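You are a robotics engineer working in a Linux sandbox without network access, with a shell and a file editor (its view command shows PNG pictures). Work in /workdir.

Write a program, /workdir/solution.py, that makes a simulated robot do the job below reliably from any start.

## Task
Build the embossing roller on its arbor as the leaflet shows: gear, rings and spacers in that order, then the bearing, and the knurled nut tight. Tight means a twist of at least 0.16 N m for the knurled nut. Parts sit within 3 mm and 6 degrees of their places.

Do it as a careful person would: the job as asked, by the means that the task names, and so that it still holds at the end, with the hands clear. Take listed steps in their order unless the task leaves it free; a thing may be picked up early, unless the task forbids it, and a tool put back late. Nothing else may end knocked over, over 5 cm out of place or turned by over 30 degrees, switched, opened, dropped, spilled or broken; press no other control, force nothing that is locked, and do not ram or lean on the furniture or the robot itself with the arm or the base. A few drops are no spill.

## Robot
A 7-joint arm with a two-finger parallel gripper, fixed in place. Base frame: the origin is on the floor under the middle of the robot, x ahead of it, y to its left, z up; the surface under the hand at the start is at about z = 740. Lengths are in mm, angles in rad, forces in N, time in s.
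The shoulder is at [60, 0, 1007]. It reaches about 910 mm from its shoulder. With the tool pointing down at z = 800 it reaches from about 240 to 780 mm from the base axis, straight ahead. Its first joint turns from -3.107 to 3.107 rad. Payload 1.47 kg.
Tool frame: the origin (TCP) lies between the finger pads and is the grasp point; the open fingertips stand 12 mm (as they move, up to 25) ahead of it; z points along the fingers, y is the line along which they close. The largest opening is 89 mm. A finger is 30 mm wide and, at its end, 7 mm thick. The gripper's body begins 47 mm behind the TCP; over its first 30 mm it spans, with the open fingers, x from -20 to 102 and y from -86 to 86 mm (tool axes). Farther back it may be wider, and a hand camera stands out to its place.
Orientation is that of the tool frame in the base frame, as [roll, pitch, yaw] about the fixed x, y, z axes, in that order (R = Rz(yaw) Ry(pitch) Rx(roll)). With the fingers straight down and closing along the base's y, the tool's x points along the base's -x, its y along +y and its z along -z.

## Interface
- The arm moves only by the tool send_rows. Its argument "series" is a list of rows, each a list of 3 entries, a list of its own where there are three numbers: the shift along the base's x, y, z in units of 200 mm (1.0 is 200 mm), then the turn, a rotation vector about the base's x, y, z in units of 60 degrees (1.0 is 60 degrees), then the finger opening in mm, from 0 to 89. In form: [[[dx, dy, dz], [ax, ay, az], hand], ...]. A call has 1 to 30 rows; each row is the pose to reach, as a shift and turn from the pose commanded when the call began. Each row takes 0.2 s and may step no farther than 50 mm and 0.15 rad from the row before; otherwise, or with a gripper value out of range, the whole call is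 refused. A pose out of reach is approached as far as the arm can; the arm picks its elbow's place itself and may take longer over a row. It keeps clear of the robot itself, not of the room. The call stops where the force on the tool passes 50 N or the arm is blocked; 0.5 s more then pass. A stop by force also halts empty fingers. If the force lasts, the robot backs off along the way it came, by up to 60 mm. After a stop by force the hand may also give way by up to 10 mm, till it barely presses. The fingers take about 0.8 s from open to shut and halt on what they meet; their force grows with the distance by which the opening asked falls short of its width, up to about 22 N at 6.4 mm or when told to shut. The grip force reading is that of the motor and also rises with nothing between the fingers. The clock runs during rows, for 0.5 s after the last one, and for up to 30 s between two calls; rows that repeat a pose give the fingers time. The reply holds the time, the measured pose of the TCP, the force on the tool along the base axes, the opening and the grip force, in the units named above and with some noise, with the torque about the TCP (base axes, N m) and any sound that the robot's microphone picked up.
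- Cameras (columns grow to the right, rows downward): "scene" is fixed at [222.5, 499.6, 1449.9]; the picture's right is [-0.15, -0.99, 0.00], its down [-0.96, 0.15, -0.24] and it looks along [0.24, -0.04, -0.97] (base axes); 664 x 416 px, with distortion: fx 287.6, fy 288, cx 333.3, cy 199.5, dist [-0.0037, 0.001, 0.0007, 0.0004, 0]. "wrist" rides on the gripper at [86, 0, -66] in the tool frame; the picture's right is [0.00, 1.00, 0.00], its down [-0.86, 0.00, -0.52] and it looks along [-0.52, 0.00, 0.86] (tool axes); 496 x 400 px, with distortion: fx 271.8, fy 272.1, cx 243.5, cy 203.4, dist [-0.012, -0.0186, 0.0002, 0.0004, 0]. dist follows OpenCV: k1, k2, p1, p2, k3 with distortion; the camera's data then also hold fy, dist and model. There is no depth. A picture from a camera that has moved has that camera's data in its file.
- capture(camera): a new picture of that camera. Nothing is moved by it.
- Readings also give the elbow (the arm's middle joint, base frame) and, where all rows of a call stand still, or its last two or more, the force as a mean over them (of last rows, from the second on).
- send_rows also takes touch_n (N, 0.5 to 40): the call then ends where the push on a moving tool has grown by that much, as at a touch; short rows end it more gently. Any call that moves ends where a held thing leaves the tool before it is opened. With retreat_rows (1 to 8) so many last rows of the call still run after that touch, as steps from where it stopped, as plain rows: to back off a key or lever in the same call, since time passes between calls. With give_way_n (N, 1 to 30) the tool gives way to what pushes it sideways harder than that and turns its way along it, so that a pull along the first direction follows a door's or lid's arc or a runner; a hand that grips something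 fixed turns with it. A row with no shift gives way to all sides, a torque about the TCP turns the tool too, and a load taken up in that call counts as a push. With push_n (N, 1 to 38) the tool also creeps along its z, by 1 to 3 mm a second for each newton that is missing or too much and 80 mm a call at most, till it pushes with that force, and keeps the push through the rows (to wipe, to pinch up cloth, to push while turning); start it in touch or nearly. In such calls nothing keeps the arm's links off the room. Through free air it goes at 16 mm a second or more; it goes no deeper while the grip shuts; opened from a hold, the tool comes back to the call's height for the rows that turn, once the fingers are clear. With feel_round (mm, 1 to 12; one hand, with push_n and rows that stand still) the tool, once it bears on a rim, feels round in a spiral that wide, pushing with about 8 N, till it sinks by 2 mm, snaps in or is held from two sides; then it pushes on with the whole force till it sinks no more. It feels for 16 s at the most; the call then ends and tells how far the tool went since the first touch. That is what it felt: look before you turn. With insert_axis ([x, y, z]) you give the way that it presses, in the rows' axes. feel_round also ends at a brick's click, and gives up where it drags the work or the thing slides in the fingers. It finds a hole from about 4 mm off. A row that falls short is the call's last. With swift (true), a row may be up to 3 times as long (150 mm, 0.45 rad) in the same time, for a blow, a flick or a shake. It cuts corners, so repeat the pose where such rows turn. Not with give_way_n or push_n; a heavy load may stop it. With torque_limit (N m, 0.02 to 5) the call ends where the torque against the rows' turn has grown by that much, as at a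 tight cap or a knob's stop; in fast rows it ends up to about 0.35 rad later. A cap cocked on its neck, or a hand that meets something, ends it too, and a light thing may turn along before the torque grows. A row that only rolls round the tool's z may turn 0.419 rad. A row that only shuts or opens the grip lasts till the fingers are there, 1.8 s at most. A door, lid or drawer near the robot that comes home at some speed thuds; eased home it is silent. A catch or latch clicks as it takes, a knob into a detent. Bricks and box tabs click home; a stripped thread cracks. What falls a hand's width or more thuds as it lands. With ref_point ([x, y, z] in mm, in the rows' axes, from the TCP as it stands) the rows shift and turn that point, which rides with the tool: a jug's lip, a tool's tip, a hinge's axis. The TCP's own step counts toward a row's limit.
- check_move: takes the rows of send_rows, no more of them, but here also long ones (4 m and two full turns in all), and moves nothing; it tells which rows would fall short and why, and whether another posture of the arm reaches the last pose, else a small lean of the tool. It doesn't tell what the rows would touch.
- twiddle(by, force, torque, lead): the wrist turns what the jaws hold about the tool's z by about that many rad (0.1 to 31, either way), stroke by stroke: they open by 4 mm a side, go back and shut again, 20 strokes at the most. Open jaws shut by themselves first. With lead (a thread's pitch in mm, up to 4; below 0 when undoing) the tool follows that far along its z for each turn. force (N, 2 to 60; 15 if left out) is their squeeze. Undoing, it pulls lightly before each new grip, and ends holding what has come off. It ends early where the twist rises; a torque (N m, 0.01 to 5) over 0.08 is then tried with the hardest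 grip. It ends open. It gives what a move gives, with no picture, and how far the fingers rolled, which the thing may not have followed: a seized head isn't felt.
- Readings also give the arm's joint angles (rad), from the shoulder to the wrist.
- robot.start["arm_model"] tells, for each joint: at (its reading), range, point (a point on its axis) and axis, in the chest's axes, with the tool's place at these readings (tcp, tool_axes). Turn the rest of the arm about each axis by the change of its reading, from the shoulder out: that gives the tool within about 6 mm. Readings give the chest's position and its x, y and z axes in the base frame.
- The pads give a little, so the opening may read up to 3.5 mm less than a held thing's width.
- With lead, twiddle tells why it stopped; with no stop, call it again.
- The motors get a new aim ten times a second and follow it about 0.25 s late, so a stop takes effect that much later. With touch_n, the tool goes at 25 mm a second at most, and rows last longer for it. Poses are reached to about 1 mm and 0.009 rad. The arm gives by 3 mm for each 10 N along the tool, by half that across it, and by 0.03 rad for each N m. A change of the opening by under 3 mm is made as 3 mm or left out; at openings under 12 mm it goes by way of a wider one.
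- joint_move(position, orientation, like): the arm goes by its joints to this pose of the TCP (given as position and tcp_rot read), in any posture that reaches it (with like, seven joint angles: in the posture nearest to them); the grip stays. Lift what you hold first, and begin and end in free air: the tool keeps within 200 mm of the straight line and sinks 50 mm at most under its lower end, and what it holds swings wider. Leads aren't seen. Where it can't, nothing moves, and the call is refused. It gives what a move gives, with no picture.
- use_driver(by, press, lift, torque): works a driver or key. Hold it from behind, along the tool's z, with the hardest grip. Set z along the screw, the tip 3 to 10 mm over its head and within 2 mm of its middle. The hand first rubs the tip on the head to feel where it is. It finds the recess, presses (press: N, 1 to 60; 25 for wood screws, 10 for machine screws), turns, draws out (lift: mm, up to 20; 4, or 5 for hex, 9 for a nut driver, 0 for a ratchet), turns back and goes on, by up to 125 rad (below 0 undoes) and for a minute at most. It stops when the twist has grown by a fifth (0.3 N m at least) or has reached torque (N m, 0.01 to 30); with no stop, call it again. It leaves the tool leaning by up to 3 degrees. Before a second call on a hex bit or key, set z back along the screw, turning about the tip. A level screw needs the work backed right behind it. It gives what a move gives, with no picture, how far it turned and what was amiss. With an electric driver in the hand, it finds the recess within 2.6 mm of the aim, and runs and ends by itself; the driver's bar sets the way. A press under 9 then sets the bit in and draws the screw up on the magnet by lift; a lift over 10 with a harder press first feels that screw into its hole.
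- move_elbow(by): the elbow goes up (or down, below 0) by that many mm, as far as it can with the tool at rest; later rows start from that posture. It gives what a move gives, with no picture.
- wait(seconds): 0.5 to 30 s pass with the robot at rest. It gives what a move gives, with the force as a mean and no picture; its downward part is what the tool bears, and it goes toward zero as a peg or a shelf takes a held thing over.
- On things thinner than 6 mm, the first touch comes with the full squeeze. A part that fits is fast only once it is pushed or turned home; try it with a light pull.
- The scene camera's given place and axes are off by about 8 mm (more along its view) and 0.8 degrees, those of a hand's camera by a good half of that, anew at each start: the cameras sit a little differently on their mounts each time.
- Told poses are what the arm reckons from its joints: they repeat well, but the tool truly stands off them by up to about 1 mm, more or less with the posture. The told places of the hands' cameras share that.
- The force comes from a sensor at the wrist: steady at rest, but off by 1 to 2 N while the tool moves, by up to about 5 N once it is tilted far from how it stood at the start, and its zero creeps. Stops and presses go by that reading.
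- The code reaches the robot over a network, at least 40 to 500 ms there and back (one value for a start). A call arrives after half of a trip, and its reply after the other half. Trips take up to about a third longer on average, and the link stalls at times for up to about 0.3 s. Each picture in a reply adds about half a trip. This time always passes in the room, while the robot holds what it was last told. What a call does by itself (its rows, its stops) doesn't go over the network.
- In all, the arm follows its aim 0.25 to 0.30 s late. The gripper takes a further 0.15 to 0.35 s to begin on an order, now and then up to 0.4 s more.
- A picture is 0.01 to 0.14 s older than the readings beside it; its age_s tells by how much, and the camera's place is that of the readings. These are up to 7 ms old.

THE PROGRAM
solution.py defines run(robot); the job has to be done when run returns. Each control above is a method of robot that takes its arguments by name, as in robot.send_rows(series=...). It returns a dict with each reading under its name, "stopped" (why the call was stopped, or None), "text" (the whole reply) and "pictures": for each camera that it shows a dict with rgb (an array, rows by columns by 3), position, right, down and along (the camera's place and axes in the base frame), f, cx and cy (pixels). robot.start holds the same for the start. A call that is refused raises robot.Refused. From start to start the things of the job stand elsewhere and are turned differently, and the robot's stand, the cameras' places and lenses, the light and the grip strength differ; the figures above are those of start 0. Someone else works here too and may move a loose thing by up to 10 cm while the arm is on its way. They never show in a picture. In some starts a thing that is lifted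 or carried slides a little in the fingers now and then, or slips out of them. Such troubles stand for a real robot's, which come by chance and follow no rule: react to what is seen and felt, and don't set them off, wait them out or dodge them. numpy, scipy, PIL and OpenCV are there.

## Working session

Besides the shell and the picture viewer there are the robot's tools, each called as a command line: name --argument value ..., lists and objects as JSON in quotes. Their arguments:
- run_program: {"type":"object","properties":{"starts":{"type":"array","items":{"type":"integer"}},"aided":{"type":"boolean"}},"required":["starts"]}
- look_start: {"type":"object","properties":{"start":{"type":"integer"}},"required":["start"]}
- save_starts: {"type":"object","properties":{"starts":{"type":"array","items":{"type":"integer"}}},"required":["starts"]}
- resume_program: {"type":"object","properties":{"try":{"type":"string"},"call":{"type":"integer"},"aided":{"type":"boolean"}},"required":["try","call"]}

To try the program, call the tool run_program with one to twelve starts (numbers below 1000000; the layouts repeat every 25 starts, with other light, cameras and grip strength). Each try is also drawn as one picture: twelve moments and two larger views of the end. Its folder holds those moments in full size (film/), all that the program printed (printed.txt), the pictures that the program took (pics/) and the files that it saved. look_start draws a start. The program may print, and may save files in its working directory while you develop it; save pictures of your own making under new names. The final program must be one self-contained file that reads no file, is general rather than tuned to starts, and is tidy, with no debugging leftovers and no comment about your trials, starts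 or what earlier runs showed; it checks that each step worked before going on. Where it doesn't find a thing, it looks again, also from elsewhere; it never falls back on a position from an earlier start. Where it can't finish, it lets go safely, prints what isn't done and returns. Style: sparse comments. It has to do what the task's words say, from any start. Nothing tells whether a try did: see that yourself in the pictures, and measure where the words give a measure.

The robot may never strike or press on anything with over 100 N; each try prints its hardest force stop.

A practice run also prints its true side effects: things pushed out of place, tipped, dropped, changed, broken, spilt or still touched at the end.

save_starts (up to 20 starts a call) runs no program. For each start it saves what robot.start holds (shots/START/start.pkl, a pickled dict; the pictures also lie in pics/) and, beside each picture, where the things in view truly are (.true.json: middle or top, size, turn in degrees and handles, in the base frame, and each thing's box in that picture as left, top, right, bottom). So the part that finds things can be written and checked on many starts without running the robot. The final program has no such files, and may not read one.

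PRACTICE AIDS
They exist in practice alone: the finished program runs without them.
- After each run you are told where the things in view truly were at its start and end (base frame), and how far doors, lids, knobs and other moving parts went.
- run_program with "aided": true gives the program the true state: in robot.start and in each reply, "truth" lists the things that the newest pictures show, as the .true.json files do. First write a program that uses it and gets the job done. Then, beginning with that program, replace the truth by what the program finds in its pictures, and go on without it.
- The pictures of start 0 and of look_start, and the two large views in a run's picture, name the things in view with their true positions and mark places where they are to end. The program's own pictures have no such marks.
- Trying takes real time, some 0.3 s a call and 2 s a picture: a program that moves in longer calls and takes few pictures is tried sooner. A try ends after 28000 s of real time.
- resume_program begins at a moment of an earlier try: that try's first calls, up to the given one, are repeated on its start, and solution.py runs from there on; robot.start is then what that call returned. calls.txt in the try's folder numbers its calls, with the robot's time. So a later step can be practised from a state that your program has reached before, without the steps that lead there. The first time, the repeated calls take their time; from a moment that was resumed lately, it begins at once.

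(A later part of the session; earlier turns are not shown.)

```bash
cd /workdir && sed -n 420,820p solution.py
```

```text
            parts += filter(None, [identify(view, near)])
    return parts


def seen_seated(view, kind, arbor, seat):
    """Whether a part's top shows on the arbor at the height that it has on its seat."""
    top = seat + kind.height
    for radius, end in ((12.5, HEX_TOP), (6.5, TIP)):
        if top < end + 2:
            view.hide(np.vstack([ring(radius, top)[0], ring(radius, end)[0]]) + at(arbor, 0))
    if kind is GEAR:
        return max(toothed(view, middle) for middle in level_grid(arbor, 2, 1.0, top).reshape(-1, 3)) > 0.04
    colour, seen = view.colours(ring(0.78 * kind.radius, 0, 48)[0] + at(arbor, top))
    if kind.hexagonal and seen.any():
        green, yellow, light = np.median(colour[seen] - GREY, 0)
        if kind is not (coloured_kind(green, yellow, yellow - green > 0.22) or (STEEL if light > -0.1 else BLACK)):
            return False
    centre, _, score = fit_face(view, kind, at(arbor, top), 2)
    return score > (0.6 if kind is BEARING else 0.36) and apart(centre, arbor) < 2.5


def fingertips(opening):
    """How far the fingertips stand ahead of the TCP."""
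    return np.sqrt(55.0 ** 2 - (opening / 2 - 9.0) ** 2) - 29.5


def box(low, high):
    """Points all over a box's surface."""
    ticks = [np.linspace(a, b, int(abs(b - a) / 16) + 2) for a, b in zip(low, high)]
    points = np.stack(np.meshgrid(*ticks), -1).reshape(-1, 3)
    return points[((points == low) | (points == high)).any(1)]


def finger_bodies(opening):
    tips, half = fingertips(opening), opening / 2
    return [body for side in (-1, 1) for body in (
        box((-15, side * half, tips - 50), (15, side * (half + 10), tips)),
        box((-20, side * half, -95), (20, side * (half + 42), tips - 45)))]


def hand_points(opening):
    """The fingers, the gripper's body, its plug, the camera and the wrist, in the tool's axes."""
    return np.vstack(finger_bodies(opening) + [
        box((-38, -54, -160), (38, 54, -47)), box((-60, -20, -135), (-28, 20, -68)),
        box((30, -20, -135), (114, 20, -47)), box((-42, -42, -290), (42, 42, -160))])


Posture = namedtuple("Posture", "joints wrist forearm hinge")


def azimuth(point):
    return np.arctan2(point[1] - SHOULDER[1], point[0] - SHOULDER[0])


def on_bearing(point, distance, z):
    """The place at that distance from the shoulder's axis, in the direction of point."""
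    return at(SHOULDER + distance * heading(azimuth(point)), z)


def tool_axes(yaw, tilt=0.0):
    """The camera's side faces yaw; the fingers lean that way by tilt, which raises the camera."""
    return turn(yaw * UP) @ turn([0, -tilt, 0]) @ np.diag([1.0, -1.0, -1.0])


def yaw_and_tilt(axes):
    return np.arctan2(axes[0, 1], -axes[1, 1]), np.arcsin(axes[2, 0])


def plain_posture(place, yaw, tilt, rounds=5):
    """The arm with its elbow up, or None if the pose is out of easy reach."""
    fingers, out = tool_axes(yaw, tilt)[:, 2], heading(azimuth(place))
    swing, upward = wrap(azimuth(place) - yaw), unit(out - fingers * (out @ fingers))
    aside, longest = upward, UPPER_ARM + FOREARM - 10
    if not 130 < np.linalg.norm(place - 247 * fingers - 76 * aside - SHOULDER) < longest or abs(swing) > WRIST_SWING:
        return None
    # The wrist stands off the tool's axis towards the forearm, whose own direction depends on the wrist.
    for _ in range(rounds if tilt else 1):
        wrist, hinge = place - 247 * fingers - 76 * aside, np.cross(fingers, aside)
        span, out = np.clip(np.linalg.norm(wrist - SHOULDER), 130, longest), heading(azimuth(wrist))
        lean = np.arccos(unit(wrist - SHOULDER)[2])
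        upper = lean - np.arccos((UPPER_ARM ** 2 + span ** 2 - FOREARM ** 2) / (2 * UPPER_ARM * span))
        bend = lean + np.arccos((FOREARM ** 2 + span ** 2 - UPPER_ARM ** 2) / (2 * FOREARM * span)) + 0.223
        forearm = np.sin(bend) * out + np.cos(bend) * UP
        across = forearm - fingers * (forearm @ fingers)
        aside = unit(aside + across / np.copysign(np.linalg.norm(across) + 0.02, across @ upward))
    joints = [azimuth(wrist), upper - 0.177, 0, bend - upper + 0.177, 0, np.pi - bend - tilt * np.cos(swing), swing]
    return Posture(joints, wrist, forearm, hinge)


def straight_path(start, end, step=40.0):
    """Poses (place, yaw, tilt) from start to end. The yaw changes the way round that the last joint allows."""
    bearings = azimuth(start[0]), azimuth(end[0])
    swing = wrap(bearings[1] - bearings[0]) + wrap(end[1] - bearings[1]) - wrap(start[1] - bearings[0])
    shift, lean = end[0] - start[0], end[2] - start[2]
    count = int(max(np.linalg.norm(shift) / step, np.hypot(swing, lean) / 0.13)) + 1
    return [(start[0] + shift * k, start[1] + swing * k, start[2] + lean * k) for k in np.arange(1, count + 1) / count]


class Setback(Exception):
    """A step did not work out, but may be tried again."""


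class Missing(Setback):
    """A search of the whole bench showed no part that could be gripped."""


class Arm:
    """Moves to absolute poses, each time starting from the pose that was last measured."""

    def __init__(self, robot):
        self.robot = robot
        self.opening = 89.0
        self.held_width, self.lost_at = None, None
        self.read(robot.start)

    def read(self, reply):
        self.reply = reply
        self.place = np.array(reply["position"], float)
        self.axes = Rotation.from_euler("xyz", reply["tcp_rot"]).as_matrix()
        self.yaw, self.tilt = yaw_and_tilt(self.axes)
        self.width = reply["width"]
        self.leant = "leant on" in reply["text"]
        return not reply["stopped"] and not self.leant

    @property
    def pose(self):
        return self.place, self.yaw, self.tilt

    def send(self, shifts, turns, **options):
        """Runs rows from the present pose; False if the robot stopped on the way."""
        rows = [[(shift / 200).tolist(), (vector / (np.pi / 3)).tolist(), float(self.opening)]
                for shift, vector in zip(np.array(shifts, float), np.array(turns, float))]
        arrived = self.read(self.robot.send_rows(series=rows, **options))
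        if self.held_width and not arrived:
            self.read(self.robot.wait(seconds=0.5))
        if self.held_width and self.width < self.held_width - 6:
            self.held_width, self.lost_at = None, self.place
            raise Setback("it slipped out of the fingers")
        return arrived

    def follow(self, poses, **options):
        for first in range(0, len(poses), 30):
            leg = poses[first:first + 30]
            turns = [Rotation.from_matrix(tool_axes(yaw, tilt) @ self.axes.T).as_rotvec() for _, yaw, tilt in leg]
            if not self.send([place - self.place for place, _, _ in leg], turns, **options):
                return False
        return True

    def move(self, place, yaw, tilt=0.0, step=40.0, **options):
        return self.follow(straight_path(self.pose, (place, yaw, tilt), step), **options)

    def shift(self, by, step=30.0, **options):
        count = min(int(np.linalg.norm(by) / step) + 1, 30)
        return self.send(np.outer(np.arange(1, count + 1) / count, by), np.zeros((count, 3)), **options)

    def stay(self, rows=1, **options):
        return self.send(np.zeros((rows, 3)), np.zeros((rows, 3)), **options)

    def grip(self, opening=0.0):
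        self.opening = opening
        self.stay()
        self.held_width = self.width

    def open(self, opening):
        self.opening, self.held_width = opening, None
        self.stay()

    def swing_to(self, place, yaw, tilt):
        """Goes by the joints, which also undoes any twist that the arm has picked up."""
        angles = Rotation.from_matrix(tool_axes(yaw, tilt)).as_euler("xyz")
        like = [float(angle) for angle in plain_posture(place, yaw, tilt).joints]
        try:
            self.read(self.robot.joint_move(position=place.tolist(), orientation=angles.tolist(), like=like))
        except self.robot.Refused:
            self.move(place, yaw, tilt)

    def twisted(self):
        joints = self.reply["joint angles"]
        return abs(joints[2]) > 0.5 or abs(joints[4]) > 0.7


# Poses are (place, yaw, tilt): where the part is gripped, where it is looked at closely, and above it all.
Grasp = namedtuple("Grasp", "grip near hover room")


def grip_pose(kind, place, yaw, tilt, floor=BENCH):
    """The pose in which the shut pads end just over the floor and, if they lean, still cover most of the rim."""
    slack = min(15.0, 2 / (np.tan(abs(tilt)) + 1e-6))
    pad_end = np.array([-np.sign(tilt) * (15 - slack), 0, fingertips(2 * kind.radius)])
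    return at(place, floor + TIP_GAP + slack * np.sin(abs(tilt))) - tool_axes(yaw, tilt) @ pad_end, yaw, tilt


def open_width(kind):
    return 2 * kind.radius + 13


def by_distance(parts, place):
    return sorted(parts, key=lambda part: apart(part.place, place))


class Room:
    """What is known of the bench: the arbor with its stack, the leaflet, the loose parts and the bare places."""

    def __init__(self, arbor):
        self.arbor, self.stack = arbor, SEAT
        self.leaflet = None
        self.parts = []
        self.tried = []
        self.grid = level_grid(arbor, 900, MAP_STEP, BENCH)
        self.seen, self.bare = np.zeros((2, *self.grid.shape[:2]), bool)

    def places(self, origin, offsets):
        return [at(origin, 0) + turn(self.arbor[2] * UP) @ at(offset, 0) for offset in offsets]

    def coverage(self, view):
        """The cells of the map that a view shows, and those that it shows to be bare."""
        colour, seen = view.colours(self.grid)
        seen &= np.linalg.norm(self.grid - view.place, axis=-1) < 900
        return seen, seen & (unlike_bench(colour) < 0.3)

    def take_in(self, view):
        for radius, top in ((13, TIP), (31, min(self.stack, HEX_TOP))):
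            view.hide(np.vstack([ring(radius, z)[0] for z in np.linspace(BENCH, top, 4)]) + at(self.arbor, 0))
        # The plate counts as bench, so that a part that touches it still stands out.
        plate = box((*-PLATE, BENCH), (*PLATE, PLATE_TOP)) @ turn(self.arbor[2] * UP).T + at(self.arbor, 0)
        view.blank(view.colour, plate)
        seen, bare = self.coverage(view)
        self.seen, self.bare = self.seen | seen, self.bare | bare

        def gone(part):
            colour, seen = view.colours(ring(0.7 * part.kind.radius, 0)[0] + at(part.place, BENCH + part.kind.height))
            return (seen & (unlike_bench(colour) < 0.3)).mean() > 0.55 and view.scale(at(part.place, BENCH)) > 0.5

        self.parts = [part for part in self.parts if not gone(part)]
        for part in find_parts(view):
            known = self.part_at(part.place, 28)
            if not known or part.sharpness > 0.85 * known.sharpness or apart(part.place, known.place) > 14:
                self.forget(known)
                self.parts.append(part)

    def find_leaflet(self):
        """Places the leaflet by the map as it now stands; True if the match is a clear one."""
        leaflet, score = match_leaflet(self.bare, self.seen, self.grid)
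        if score > 1.15:
            self.leaflet = leaflet
        return score > 1.3

    def strays(self, views, kind):
        """Patches that cover the bench in all these views, though no known thing lies there."""
        seen, bare = np.any([self.coverage(view) for view in views], 0)
        free = self.gap(self.grid.reshape(-1, 3) + UP).reshape(seen.shape) > 4
        labels, count = ndimage.label(ndimage.binary_opening(seen & ~bare & free, np.ones((2, 2))))
        patches = [labels == label for label in range(1, count + 1)]
        return [Part(kind, self.grid[patch].mean(0)[:2], 0) for patch in patches
                if 200 < patch.sum() * MAP_STEP ** 2 < 6000
                and (bare | ~free)[ndimage.binary_dilation(patch, iterations=3) & ~patch].mean() > 0.8]

    def part_at(self, place, reach):
        return next((part for part in by_distance(self.parts, place) if apart(part.place, place) < reach), None)

    def forget(self, part):
        self.parts = [other for other in self.parts if other is not part]

    def floor(self, part):
        """The height of what a part lies on."""
        return BENCH + max([other.kind.height + 1 for other in self.parts
                            if other is not part and apart(other.place, part.place) < other.kind.radius], default=0)

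    def tries(self, part):
        return sum(apart(pose[0], part.place) < 20 for pose in self.tried)

    def gap(self, points, ignored=None):
        """About how far each point is from the nearest thing on the bench."""
        height = points[:, 2]
        columns = [(self.arbor, 11, TIP), (self.arbor, 30, self.stack)]
        columns += [(part.place, part.kind.radius, BENCH + part.kind.height)
                    for part in self.parts if part is not ignored]
        gaps = [np.maximum(np.hypot(*(points[:, :2] - place[:2]).T) - radius, height - top)
                for place, radius, top in columns]
        over_plate = np.abs((points - at(self.arbor, 0)) @ turn(self.arbor[2] * UP)[:, :2]) - PLATE
        gaps.append(np.maximum(over_plate.max(1), height - PLATE_TOP - 6))
        if self.leaflet is not None:
            along, depth, up = ((points - at(self.leaflet, BENCH)) @ turn(self.leaflet[2] * UP)).T
            (run, rise), rear = LEAFLET_RIDGE, LEAFLET_DEPTH - LEAFLET_RIDGE[0]
            gaps.append(np.max([np.abs(along) - LEAFLET_HALF_WIDTH, (up * run - depth * rise) / np.hypot(run, rise),
                                (up * rear + (depth - LEAFLET_DEPTH) * rise) / np.hypot(rear, rise), up - rise], 0) - 8)
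        return np.min(gaps, 0)

    def clearance(self, poses, opening, ignored=None):
        """The least room that hand and forearm have in these poses; far below zero if one is out of reach."""
        # With a nearly straight wrist the arm may take any posture between these two.
        postures = [plain_posture(*pose, rounds) for pose in poses for rounds in ((1, 5) if pose[2] else (1,))]
        if not all(postures):
            return -np.inf
        hand = np.vstack([hand_points(opening) @ tool_axes(yaw, tilt).T + place for place, yaw, tilt in poses])
        forearm = np.array([posture.wrist - back * posture.forearm + side * posture.hinge for posture in postures
                            for back in range(0, 201, 40) for side in (-45, 0, 45)])
        from_column = np.hypot(*(hand - SHOULDER)[:, :2].T).min() - 95
        return min(self.gap(hand, ignored).min(), self.gap(forearm, ignored).min() - 50, from_column)

    def grasp(self, part, yaw, tilt):
        grip = grip_pose(part.kind, part.place, yaw, tilt, self.floor(part))
        near = (grip[0] + 38 * UP, yaw, tilt)
        above = at(grip[0], CRUISE) - heading(yaw) * np.tan(tilt / 2) * (CRUISE - near[0][2])
        for pull in (0, 25, 50, 75, 100):
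            hover = (above - pull * heading(azimuth(above)), yaw, tilt)
            if plain_posture(hover[0] + 20 * heading(azimuth(above)), yaw, tilt):
                break
        poses = [grip, near] + straight_path(near, hover, 60)
        return Grasp(grip, near, hover, self.clearance(poses, open_width(part.kind), part))

    def best_grasp(self, part, tilts):
        """The grasp with the best mix of room round the hand and an easy pose, unlike those tried there before."""
        far = apart(part.place, SHOULDER) > 700
        options = sorted((2 * abs(swing) + 6 * abs(tilt) + 8 * abs(tilt * np.sin(swing)), swing, tilt)
                         for tilt in tilts for swing in np.arange(-26, 27) / 10
                         if not tilt or (abs(swing) < 0.75 and tilt > 0) or (tilt < 0.4 and not far))
        best, best_worth = None, -np.inf
        for cost, swing, tilt in options:
            if 20 - cost < best_worth:
                break
            grasp = self.grasp(part, azimuth(part.place) + swing, tilt)
            cost += 4 * sum(abs(wrap(yaw - grasp.grip[1])) + abs(lean - tilt) < 0.25
                            for place, yaw, lean in self.tried if apart(place, grasp.grip[0]) < 15)
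            worth = min(grasp.room, 20, 3 * grasp.room - 16) - cost
            if worth > best_worth and grasp.room > 2:
                best, best_worth = grasp, worth
        return best

    def plan(self, part):
        """An upright grasp if there is room for one, else a leaning one, or None."""
        upright = self.best_grasp(part, [0])
        if upright and upright.room > 6:
            return upright
        return max(filter(None, [upright, self.best_grasp(part, TILTS)]), key=lambda grasp: grasp.room, default=None)

    def choice(self, parts):
        """The first of these parts that can be gripped, with its grasp, or None."""
        return next((plan for plan in ((part, self.plan(part)) for part in parts) if plan[1]), None)

    def room_on_low_way(self, part, *ends):
        way = straight_path(*((place + SHIFT_LIFT * UP, yaw, tilt) for place, yaw, tilt in ends), 20)
        return self.clearance(way, open_width(part.kind), part)

    def landing(self, part, pose):
        """Where to set down a part that was taken up in this pose, so that upright fingers can take it again."""
        bare = ndimage.binary_closing(self.bare, iterations=1)
        spots = self.grid[ndimage.distance_transform_edt(bare) * MAP_STEP > part.kind.radius + 25][::5]
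        spots = spots[(np.abs(np.hypot(*(spots - SHOULDER)[:, :2].T) - 490) < 180)
                      & (np.hypot(*(spots[:, :2] - self.arbor[:2]).T) > 135)
                      & (np.hypot(*(spots[:, :2] - part.place).T) > part.kind.radius + 55)
                      & (self.gap(spots) > part.kind.radius + 25)]
        best, best_room = None, 2.0
        for spot in sorted(spots, key=lambda spot: apart(spot, part.place))[:200]:
            moved = Part(part.kind, spot[:2], 0)
            end = self.grasp(moved, pose[1] + azimuth(spot) - azimuth(part.place), pose[2])
            room = min(end.room, max(self.room_on_low_way(part, pose, end.grip), 3))
            if room > best_room and self.grasp(moved, azimuth(spot), 0).room > 12:
                best, best_room = end, room
            if best_room > 10:
                break
        return best


class Builder:
    def __init__(self, robot):
        self.robot, self.arm = robot, Arm(robot)
        self.mount, self.room = None, None
        self.left = list(LEAFLET_ORDER)
        self.origin = None
        self.hold, self.hold_turn = None, 0.0
        self.sags = [0.0, 0.0]

    def look(self):
        view = View(self.robot.capture(camera="wrist")["pictures"]["wrist"], self.mount)
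        for body in finger_bodies(self.arm.width):
            view.hide(body @ self.arm.axes.T + self.arm.place)
        return view

    def rise(self, z=CRUISE):
        """Lifts the hand to at least that height, and draws it in where the arm would be overstretched."""
        arm = self.arm
        if arm.place[2] < CRUISE - 3:
            arm.shift(min(40.0, CRUISE - arm.place[2]) * UP, 20)
        if arm.place[2] < z - 3:
            distance, bearing = apart(arm.place, SHOULDER), azimuth(arm.place)
            while distance > 450 and not plain_posture(on_bearing(arm.place, distance + 20, z), bearing, arm.tilt):
                distance -= 10
            arm.move(on_bearing(arm.place, distance, z), arm.yaw, arm.tilt)

    def look_down_on(self, target):
        self.rise(LOOKOUT)
        self.arm.swing_to(on_bearing(target, np.clip(apart(target, SHOULDER) - 40, 340, 600), LOOKOUT),
                          azimuth(target), CAMERA_SLANT)
        return self.look()

    def travel(self, pose):
        """Goes to a pose at cruising height. The tool turns only while it is upright."""
        arm = self.arm
        self.rise()
        if not arm.held_width and (arm.twisted() or arm.place[2] > LOOKOUT - 10):
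```

```bash
cd /workdir && sed -n 820,1202p solution.py
```

```text
        if not arm.held_width and (arm.twisted() or arm.place[2] > LOOKOUT - 10):
            self.rise(LOOKOUT)
            gate = on_bearing(pose[0], np.clip(apart(pose[0], SHOULDER), 320, 560), LOOKOUT)
            arm.swing_to(gate, azimuth(gate), 0.0)
        stops = [arm.pose]
        if abs(arm.tilt) > 0.05:
            stops.append((on_bearing(arm.place, min(apart(arm.place, SHOULDER), 600), arm.place[2]), arm.yaw, 0.0))
        if pose[2]:
            stops.append((on_bearing(pose[0], min(apart(pose[0], SHOULDER), 600), pose[0][2]), pose[1], 0.0))
        stops.append(pose)
        path = [step for start, end in zip(stops, stops[1:]) for step in straight_path(start, end)]
        if min(self.room.gap(hand_points(arm.width) @ tool_axes(*step[1:]).T + step[0]).min() for step in path) < 5:
            stops[1:-1] = [(on_bearing(place, min(apart(place, SHOULDER), 600), LOOKOUT), yaw, 0.0)
                           for place, yaw, _ in (arm.pose, pose)]
            path = [step for start, end in zip(stops, stops[1:]) for step in straight_path(start, end)]
        if not arm.follow(path) and np.linalg.norm(arm.place - pose[0]) > 10:
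            raise Setback("the arm was held up on its way")

    def find_arbor(self):
        """Finds the arbor, then measures it and the wrist camera's mounting from all round its top."""
        guess = max((spot_plate(View(picture)) for picture in self.robot.start["pictures"].values()),
                    key=lambda spotted: spotted[1])[0]
        for attempt, swing in enumerate((0, 0.25, -0.25, 0.7, -0.7, 1.3, -1.3)):
            view = self.look_down_on(SHOULDER + turn(swing * UP) @ (at(guess, 0) - SHOULDER))
            arbor, score = match_plate(view, spot_plate(view)[0])
            if score < 0.55 or not plain_posture(at(arbor, CRUISE + 20), azimuth(arbor), 0):
                continue
            self.arm.swing_to(on_bearing(arbor, min(apart(arbor, SHOULDER), 580), LOOKOUT), azimuth(arbor), 0.0)
            views = []
            for aside, height in ((-2.2, 59), (-1.1, 19), (0, 59), (1.1, 19), (2.2, 19)):
                self.arm.move(at(arbor, TIP + height), azimuth(arbor) + aside + 0.06 * attempt)
                views.append(self.look())
            self.arm.move(at(arbor, CRUISE + 20), azimuth(arbor))
            arbor, mount, quality = fit_arbor(views, arbor)
            if quality > 0.45:
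                self.mount, self.room = mount, Room(arbor)
                for view in views:
                    self.room.take_in(view)
                return
        raise Setback("the arbor was not found")

    def scan(self, places, enough=lambda: False):
        """Looks down on one place after another until enough() holds, and gives the views."""
        views = []
        for place in places:
            if enough():
                break
            if self.arm.width < 80:
                self.rise()
                self.arm.open(WIDE_OPEN)
            views.append(self.look_down_on(place))
            self.room.take_in(views[-1])
        return views

    def survey(self):
        """Maps the parts and the leaflet."""
        room = self.room
        places = room.places(room.arbor, SURVEY)
        self.scan(places[:3])
        self.scan(places[3:], lambda: len(room.parts) >= len(LEAFLET_ORDER) and room.find_leaflet())

    def recover(self, kind, near):
        """Looks for a part that fell, and moves it clear if all that shows of it is a patch on the bench."""
        room, known = self.room, list(self.room.parts)

        def found():
            return [part for part in room.parts
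                    if all(part.kind is not old.kind or apart(part.place, old.place) > 15 for old in known)
                    and part.kind is kind]

        room.bare &= np.linalg.norm(room.grid - at(near, BENCH), axis=-1) > 150
        views = self.scan(room.places(near, ROUND_ABOUT), found)
        if not found():
            self.clear_stray(kind, views, near)

    def clear_stray(self, kind, views, near):
        room = self.room
        for stray in by_distance(room.strays(views, kind), near)[:4]:
            view = self.scan([stray.place])[0]
            still_there = room.strays(views + [view], kind)
            choice = room.choice(other for other in still_there if apart(other.place, stray.place) < 25)
            if choice:
                centre, _, score = fit_face(view, kind, at(choice[0].place, BENCH + kind.height + 7), 14)
                refined = score > 0.35 and room.choice([Part(kind, centre[:2], 0)])
                self.move_clear(*(refined or choice))
                return

    def move_clear(self, part, grasp):
        """Takes by feel a part that leans, stands on edge or lies on another, and lays it in the open."""
        arm, room, kind = self.arm, self.room, part.kind
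        room.forget(part)
        room.tried.append(grasp.grip)
        landing = room.landing(part, grasp.grip)
        if not landing:
            raise Setback("there is no room to move it to")
        arm.opening = opening = open_width(kind) + np.clip(2 * grasp.room - 8, 0, 16)
        self.travel(grasp.hover)
        self.come_down(grasp)
        for floor in (BENCH + 14, BENCH + 7, BENCH):
            arm.open(opening)
            arm.move(*grip_pose(kind, part.place, *grasp.grip[1:], floor), step=5, touch_n=5)
            if arm.leant:
                raise Setback("the arm met something on its way down")
            arm.grip(2 * kind.radius - 8)
            if arm.width > 2 * kind.radius - 4:
                self.origin, self.hold = (part, grasp), (at(part.place, floor + kind.height) - arm.place) @ arm.axes
                arm.shift(SHIFT_LIFT * UP, 12)
                self.relocate(kind, landing)
                return
        self.lay_flat(kind, landing.grip[0])

    def lay_flat(self, kind, towards):
        """Feels for a part that stands on edge between the fingers, and tips it onto its face."""
        arm = self.arm
        arm.open(arm.opening)
        arm.shift(12 * UP, 10)
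        arm.grip()
        on_edge = abs(arm.width - kind.height) < 3
        arm.open(kind.height + 12)
        if on_edge:
            arm.shift(max(kind.radius - 16, 2) * UP, 10)
            arm.shift(35 * arm.axes[:, 1] * np.sign(arm.axes[:, 1] @ (towards - arm.place)), 5, touch_n=6)
        self.rise()

    def choose(self, kind, near):
        """A part of that kind, or else one that looks like it and has only been seen from afar, with its grasp."""
        room = self.room

        def best():
            alike = [part for part in room.parts if part.sharpness < 1.1 and not room.tries(part)
                     and any({kind, part.kind} <= group for group in LOOKALIKES)]
            surplus = [part for part in alike if sum(other.kind is part.kind for other in room.parts)
                       > self.left.count(part.kind) or not part.sharpness]
            return room.choice(by_distance([part for part in room.parts if part.kind is kind], near)
                               + sorted(surplus, key=lambda part: part.sharpness))

        views = self.scan(room.places(room.arbor, SURVEY), best)
        choice = best()
        if choice:
            return choice
        room.parts = [part._replace(sharpness=0.0) for part in room.parts]
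        self.clear_stray(kind, views, near)
        raise Missing("it was not found lying free within reach")

    def come_down(self, grasp):
        tight = grasp.room < 10 or grasp.grip[2] > 0.7
        if not self.arm.move(*grasp.near, **({"step": 10, "touch_n": 6} if tight else {"step": 30})):
            raise Setback("the arm met something on its way down")

    def approach(self, part, grasp):
        """Comes down over a part, and gives the close view of it, or None if it is not where it was."""
        arm, room = self.arm, self.room
        room.tried.append(grasp.grip)
        arm.opening = open_width(part.kind)
        self.travel(grasp.hover)
        room.take_in(self.look())
        again = room.part_at(part.place, 12)
        if not again or room.grasp(again, *grasp.grip[1:]).room < min(grasp.room - 4, 8):
            return None
        self.come_down(room.grasp(again, *grasp.grip[1:]))
        view = self.look()
        room.forget(again)
        room.take_in(view)
        return view if room.part_at(again.place, 8) else None

    def close_on(self, kind, centre, pose):
        """Goes down round a part whose top has its middle at centre, and grips it."""
        arm = self.arm
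        if arm.move(pose[0] + (kind.height + 4) * UP, *pose[1:], step=10, touch_n=5):
            arm.move(*pose, step=5, touch_n=5)
        if arm.place[2] > pose[0][2] + 3:
            raise Setback("a finger came down on something")
        arm.grip()
        if abs(arm.width - 2 * kind.radius + 0.5) > 2.5:
            arm.open(open_width(kind))
            raise Setback("the fingers did not close on it")
        self.hold = (centre - arm.place) @ arm.axes * [1, 0, 1]

    def fetch(self, kind, near):
        """Takes a part from the bench with upright fingers; one that they can't get at is first moved."""
        arm, room = self.arm, self.room
        for _ in range(8):
            part, grasp = self.choose(kind, near)
            if room.tries(part) > 1:
                self.move_clear(part, grasp)
                continue
            view = self.approach(part, grasp)
            part = view and room.part_at(part.place, 20)
            if not part or part.kind is not kind:
                if arm.place[2] < CRUISE - 10:
                    arm.move(*grasp.hover)
                    room.take_in(self.look())
                continue
            centre, bore, _ = fit_face(view, kind, at(part.place, BENCH + kind.height), 3)
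            grasp = room.grasp(part, *grasp.grip[1:])
            landing = grasp.grip[2] and room.landing(part, grasp.grip)
            if grasp.grip[2] and not landing:
                raise Setback("there is no room to move it to")
            self.close_on(kind, centre, grasp.grip)
            self.origin, self.hold_turn = (part, grasp), bore - arm.yaw
            room.forget(part)
            arm.shift(SHIFT_LIFT * UP, 12)
            if not landing:
                arm.move(*grasp.hover)
                return
            self.relocate(kind, landing)
        raise Setback("it could not be picked up")

    def relocate(self, kind, landing):
        """Takes the part just lifted to a landing, over whatever lies between."""
        part, grasp = self.origin
        if self.room.room_on_low_way(part, grasp.grip, landing.grip) < 2:
            self.arm.move(*grasp.hover)
            self.travel(landing.hover)
        self.set_down(kind, landing)

    def set_down(self, kind, landing):
        """Lowers the held part onto the bench and lets go."""
        arm = self.arm
        place, yaw, tilt = landing.grip
        arm.move(place + SHIFT_LIFT * UP, yaw, tilt, step=25)
        arm.move(place - 4 * UP, yaw, tilt, step=5, touch_n=4)
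        self.room.parts.append(Part(kind, (arm.place + arm.axes @ self.hold)[:2], 0.5))
        self.room.tried.clear()
        arm.open(open_width(kind) + 6)
        arm.move(*landing.near, step=20)
        arm.move(*landing.hover)

    def underside(self, kind):
        return (self.arm.place + self.arm.axes @ self.hold)[2] - kind.height

    def pose_on_arbor(self, kind, underside):
        """The pose that holds the part on the arbor's axis, its bore turned to fit."""
        arbor = self.room.arbor
        yaw = azimuth(arbor)
        if kind.hexagonal:
            yaw += wrap(arbor[2] - self.hold_turn - yaw, np.pi / 3)
            if abs(wrap(yaw - self.arm.yaw)) < 1.3 and apart(self.arm.place, arbor) < 15:
                yaw = self.arm.yaw + wrap(yaw - self.arm.yaw, np.pi / 3)
        return at(arbor, underside + kind.height) - tool_axes(yaw) @ self.hold, yaw, 0.0

    def measure_hold(self, kind):
        """Measures how the part sits in the fingers now."""
        arm, view = self.arm, self.look()
        expected = arm.place + arm.axes @ self.hold
        loose, _, score = fit_face(view, kind, expected, 8, free_height=True)
        centre, bore, _ = fit_face(view, kind, expected, 8)
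        # The camera's own error in height is what the recent readings have in common.
        self.sags.append(expected[2] - loose[2])
        sag = self.sags[-1] - np.median(self.sags[-5:])
        if score < (0.3 if kind is GEAR else 0.4) or not -4 < sag < 2.5 or apart(centre, expected) > 4:
            raise Setback("it has slid in the fingers")
        self.hold, self.hold_turn = (centre - arm.place) @ arm.axes, bore - arm.yaw

    def thread(self, kind):
        """Puts the held part on the arbor, as far down as the hand can follow it."""
        arm = self.arm
        goal = THREAD_START if kind is NUT else max(self.room.stack, self.underside(kind) - arm.place[2] + PALM_CLEAR)
        self.travel(self.pose_on_arbor(kind, TIP + 16))
        self.measure_hold(kind)
        arm.move(*self.pose_on_arbor(kind, TIP + 5), step=4)
        if kind.hexagonal and not arm.move(*self.pose_on_arbor(kind, HEX_TOP + 4), step=5, touch_n=5):
            raise Setback("it caught on the arbor's tip")
        arm.move(*self.pose_on_arbor(kind, goal - 1), step=4, touch_n=6)
        for remedy in (self.wriggle, self.feel_round, self.wriggle, None):
            if self.underside(kind) < goal + 2.5:
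                return
            if not remedy:
                raise Setback("it would not go on")
            remedy()
            if self.underside(kind) > goal + 0.5 and arm.reply["force"][2] < 5:
                arm.shift((goal - 0.5 - self.underside(kind)) * UP, 4, touch_n=7)

    def wriggle(self):
        turns = np.outer(0.09 * np.sin(np.arange(-1, 9).clip(0) * np.pi / 4), UP)
        self.arm.send(np.zeros_like(turns), turns, push_n=7, give_way_n=2)

    def feel_round(self):
        self.arm.stay(2, push_n=8, feel_round=4)

    def tighten(self):
        """Runs the nut down its thread; True once it has stood the full twist twice in a row."""
        arm, stops = self.arm, 0
        arm.held_width = None
        for _ in range(8):
            arm.read(self.robot.twiddle(by=31 if stops == 0 else 1, force=15, torque=NUT_TORQUE, lead=PITCH))
            stops = stops + 1 if "torque" in (arm.reply["stopped"] or "") else 0
            if stops == 2:
                break
        arm.open(open_width(NUT) + 6)
        return stops == 2

    def on_its_seat(self, kind):
        """Looks at the stack, from up to three sides."""
        arm, arbor = self.arm, self.room.arbor
        first = arm.yaw if apart(arm.place, arbor) < 15 else azimuth(arbor)
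        for yaw in (first, azimuth(arbor) + 1.1, azimuth(arbor) - 1.1):
            self.travel((at(arbor, CRUISE), yaw, 0.0))
            if seen_seated(self.look(), kind, arbor, self.room.stack):
                return True
        return False

    def pinch_on_arbor(self, kind):
        """Feels for a part that has caught on the arbor's shoulder or thread, and keeps hold of it."""
        arm, arbor = self.arm, self.room.arbor
        floor = max(self.room.stack + 2, THREAD_START - 4 if kind is NUT else HEX_TOP - 6)
        arm.opening = min(open_width(kind) + 10, WIDE_OPEN)
        self.travel((at(arbor, CRUISE), azimuth(arbor), 0.0))
        arm.move(*grip_pose(kind, arbor, arm.yaw, 0.0, floor), step=5, touch_n=5)
        arm.grip()
        self.hold = np.array([0, 0, fingertips(2 * kind.radius) - kind.height - 3])
        if arm.width > 2 * kind.radius - 5:
            return True
        arm.open(open_width(kind))
        self.rise()
        return False

    def settle(self, kind):
        """Lets go of a part on the arbor, or tightens the nut; True if it is then on its seat."""
        if kind is NUT:
            return any((self.arm.held_width or self.pinch_on_arbor(kind)) and self.tighten() and self.on_its_seat(kind)
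                       for _ in range(2))
        threaded = bool(self.arm.held_width)
        self.arm.open(open_width(kind))
        if self.on_its_seat(kind):
            return True
        if self.pinch_on_arbor(kind):
            raise Setback("it stayed on the arbor's shoulder")
        return threaded

    def put_back(self, kind):
        """Gets the hand empty and up; what it holds goes back onto the bench."""
        arm = self.arm
        try:
            if arm.held_width:
                part, grasp = self.origin
                landing = self.room.landing(part, grasp.grip) or grasp
                self.travel(landing.hover)
                self.set_down(kind, landing)
        except (Setback, self.robot.Refused) as setback:
            print(f"{kind.name}: {setback}")
        arm.open(max(open_width(kind), arm.opening))
        self.rise()

    def fit(self, kind):
        """Gets the next part onto its seat. One that has fallen is sought on the arbor or the bench."""
        arm, arbor = self.arm, self.room.arbor
        near, searches = arbor, 0
        self.room.tried.clear()
        for _ in range(12):
            self.room.find_leaflet()
            lost_at, arm.lost_at = arm.lost_at, None
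            try:
                if lost_at is None:
                    self.fetch(kind, near)
                    self.thread(kind)
                if (lost_at is None or apart(lost_at, arbor) < 45) and self.settle(kind):
                    self.room.stack += kind.height
                    return
                near = arbor if lost_at is None else lost_at
                self.recover(kind, near)
            except (Setback, self.robot.Refused) as setback:
                print(f"{kind.name}: {setback}")
                self.put_back(kind)
                searches += isinstance(setback, Missing)
                if searches == 4:
                    break
        raise Setback("a part did not get onto its seat")


def run(robot):
    builder = Builder(robot)
    try:
        builder.find_arbor()
        builder.survey()
        while builder.left:
            builder.fit(builder.left[0])
            builder.left.pop(0)
        print("The roller is built and its nut is tight.")
    except (Setback, robot.Refused) as setback:
        print(f"Stopped, as {setback}. Not fitted: {', '.join(kind.name for kind in builder.left)}.")
    with suppress(Setback, robot.Refused):
        builder.rise(LOOKOUT)
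```

View /workdir/tmp/seats_022.png

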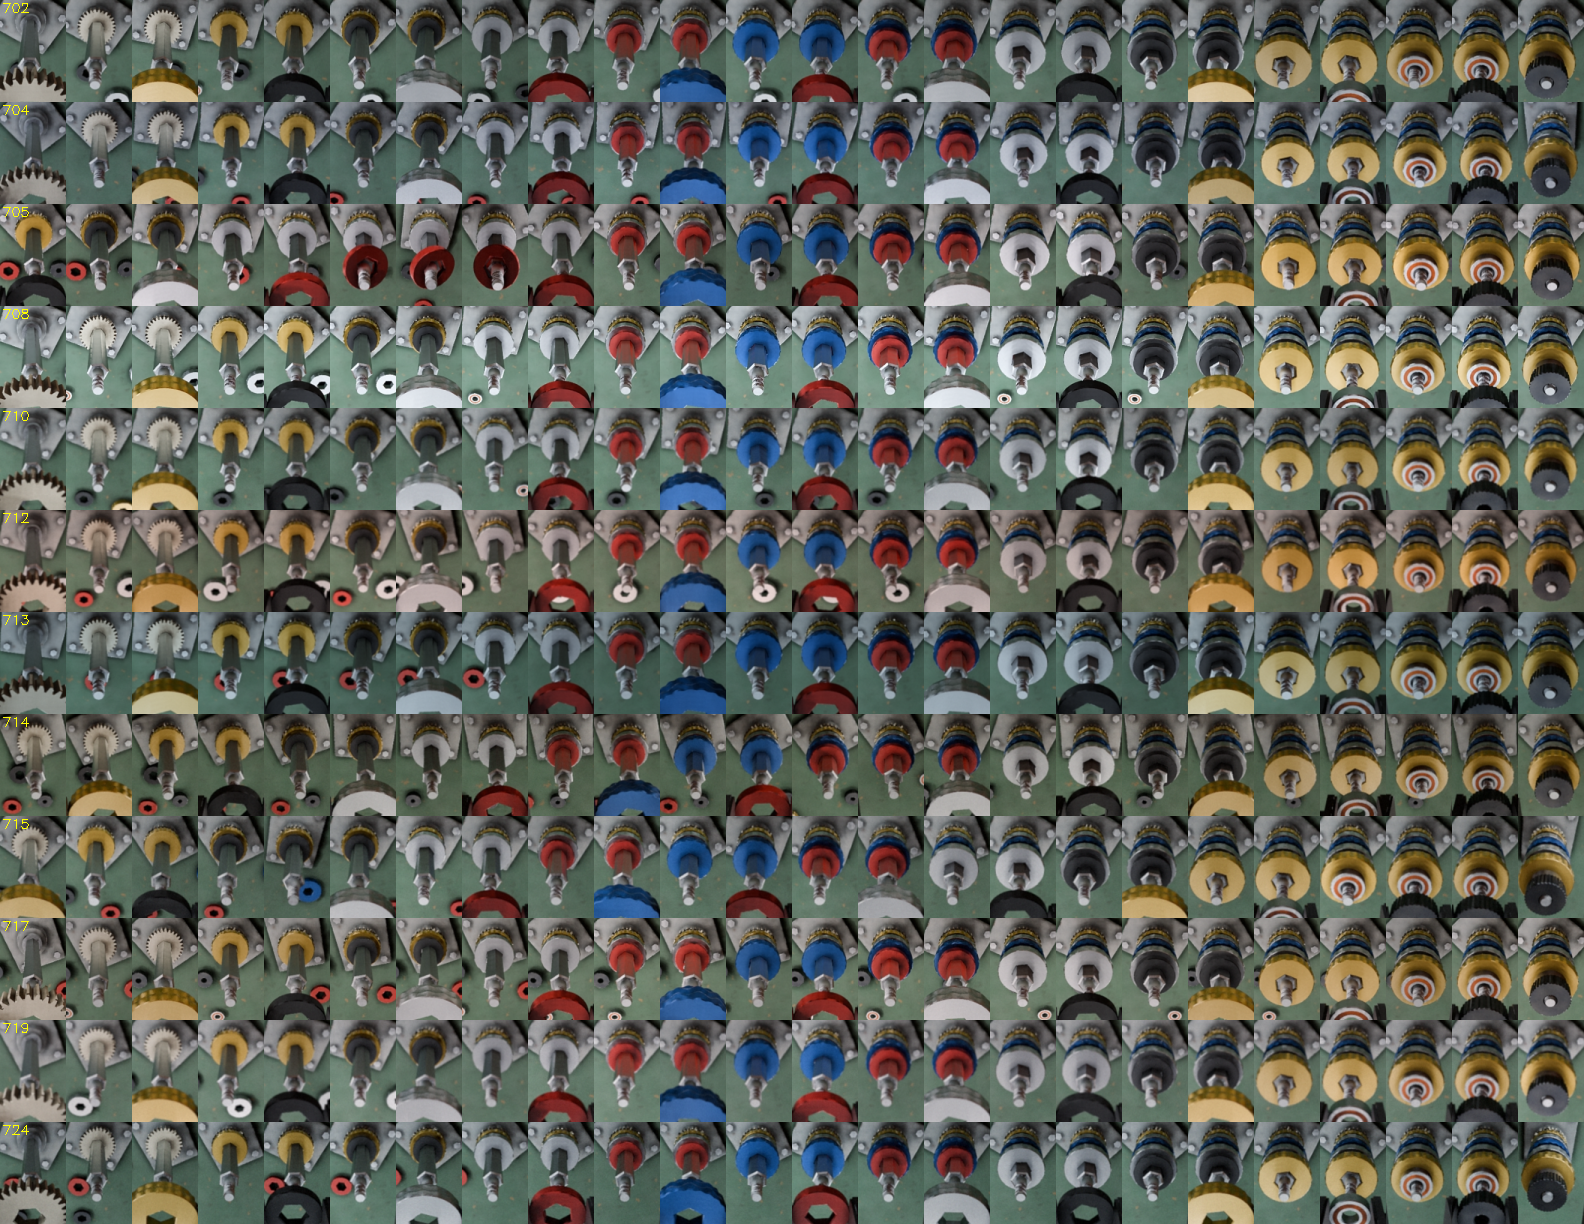

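View /workdir/tmp/seats_021.png

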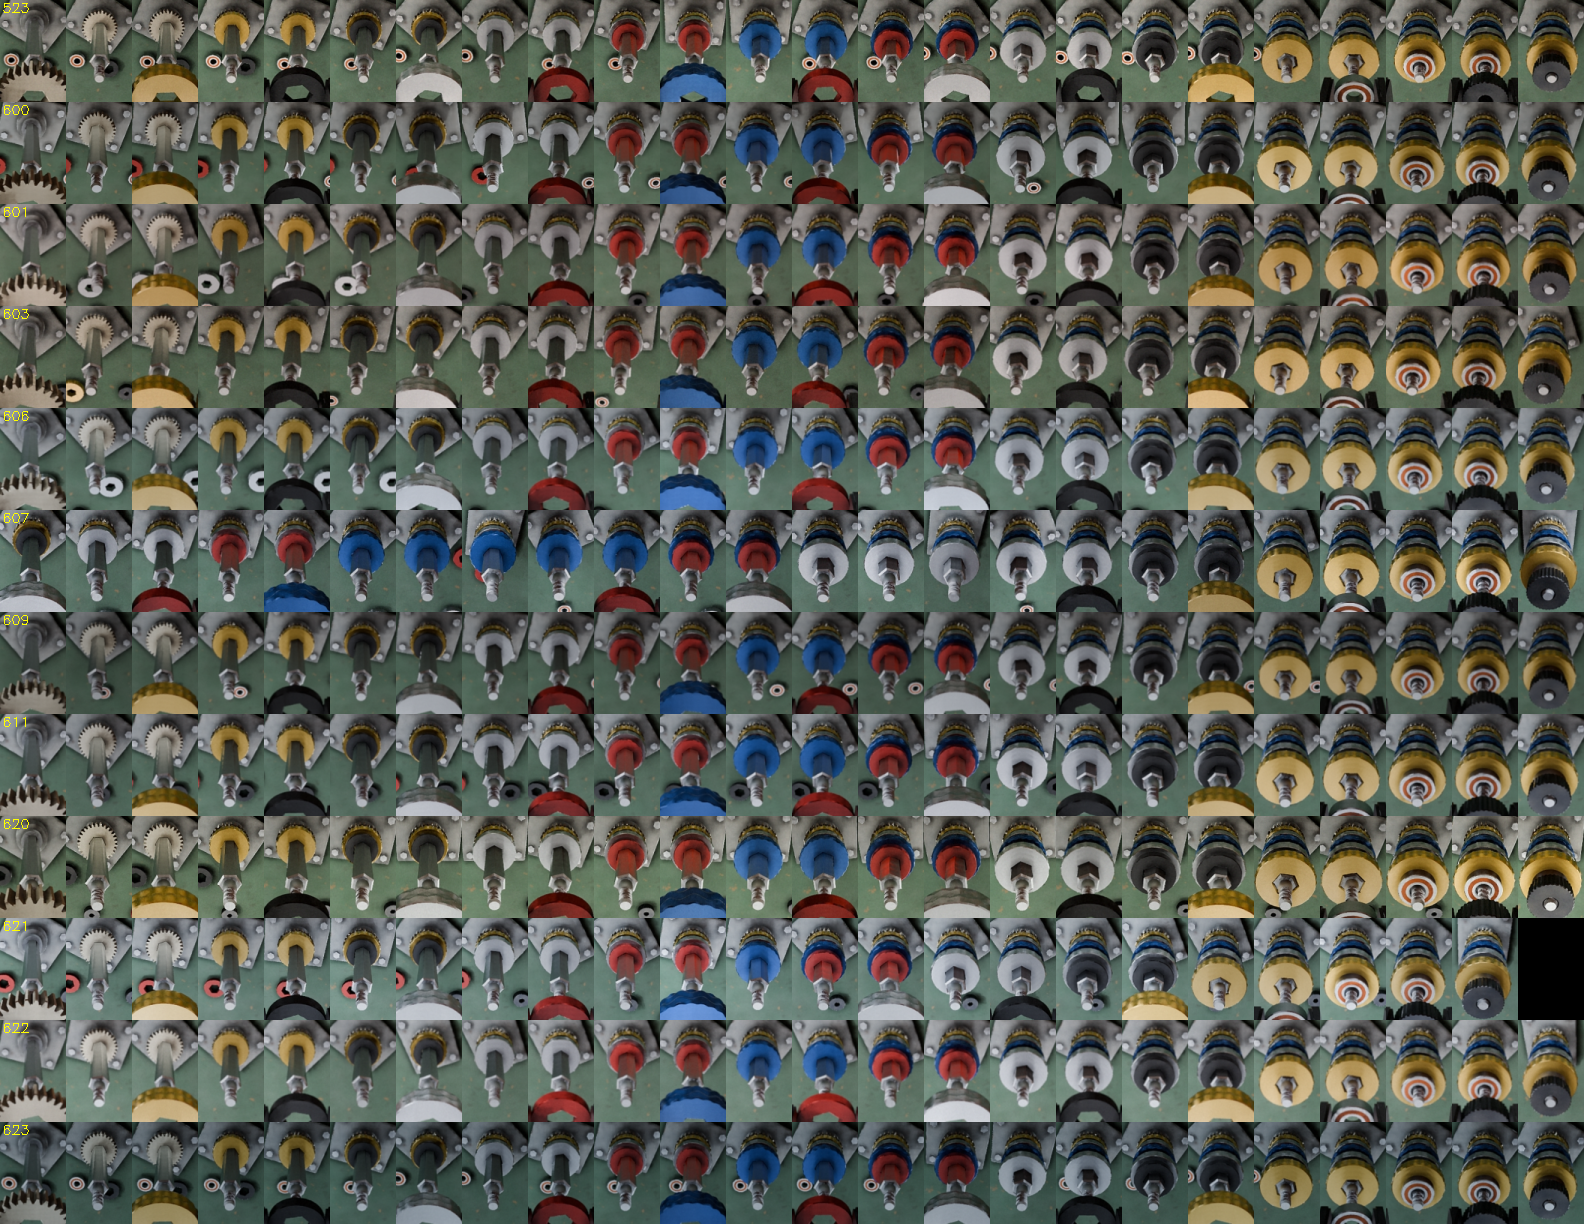

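```bash
cd /workdir && for d in runs/021_* runs/022_*; do echo "== $d: $(tr '\n' '|' < $d/printed.txt | cut -c1-330)"; done; ls runs/022_start702; tail -12 runs/022_start702/calls.txt | cut -c1-260
```

```text
== runs/021_start523: blued wave ring: it slipped out of the fingers|red spacer: the fingers did not close on it|steel quilting ring: it slipped out of the fingers|black spacer: it slipped out of the fingers|The roller is built and its nut is tight.|
== runs/021_start600: The roller is built and its nut is tight.|
== runs/021_start601: The roller is built and its nut is tight.|
== runs/021_start603: The roller is built and its nut is tight.|
== runs/021_start606: The roller is built and its nut is tight.|
== runs/021_start607: steel quilting ring: it slipped out of the fingers|steel quilting ring: it slipped out of the fingers|red spacer: it slipped out of the fingers|black spacer: it slipped out of the fingers|The roller is built and its nut is tight.|
== runs/021_start609: The roller is built and its nut is tight.|
== runs/021_start611: drive gear: it has slid in the fingers|The roller is built and its nut is tight.|
== runs/021_start620: The roller is built and its nut is tight.|
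== runs/021_start621: The roller is built and its nut is tight.|
== runs/021_start622: The roller is built and its nut is tight.|
== runs/021_start623: steel quilting ring: it slipped out of the fingers|knurled nut: it slipped out of the fingers|The roller is built and its nut is tight.|
== runs/022_start702: brass dot ring: it slipped out of the fingers|The roller is built and its nut is tight.|
== runs/022_start704: The roller is built and its nut is tight.|
== runs/022_start705: brass dot ring: it has slid in the fingers|red spacer: it has slid in the fingers|red spacer: it slipped out of the fingers|red spacer: it stayed on the arbor's shoulder|red spacer: it slipped out of the fingers|The roller is built and its nut is tight.|
== runs/022_start708: The roller is built and its nut is tight.|
== runs/022_start710: knurled nut: it slipped out of the fingers|The roller is built and its nut is tight.|
== runs/022_start712: The roller is built and its nut is tight.|
== runs/022_start713: drive gear: it has slid in the fingers|The roller is built and its nut is tight.|
== runs/022_start714: The roller is built and its nut is tight.|
== runs/022_start715: blued wave ring: it slipped out of the fingers|steel quilting ring: it slipped out of the fingers|knurled nut: it has slid in the fingers|knurled nut: it slipped out of the fingers|The roller is built and its nut is tight.|
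== runs/022_start717: The roller is built and its nut is tight.|
== runs/022_start719: The roller is built and its nut is tight.|
== runs/022_start724: The roller is built and its nut is tight.|
calls.txt
film
film.png
pics
printed.txt
solution.py
305 422.7 s wait
306 425.3 s send_rows
307 426.1 s send_rows
308 492.5 s twiddle
309 556.6 s twiddle
310 592.2 s twiddle
311 605.3 s twiddle
312 606.1 s send_rows
313 607.1 s send_rows
314 608.0 s send_rows
315 608.1 s capture
316 609.5 s send_rows
```

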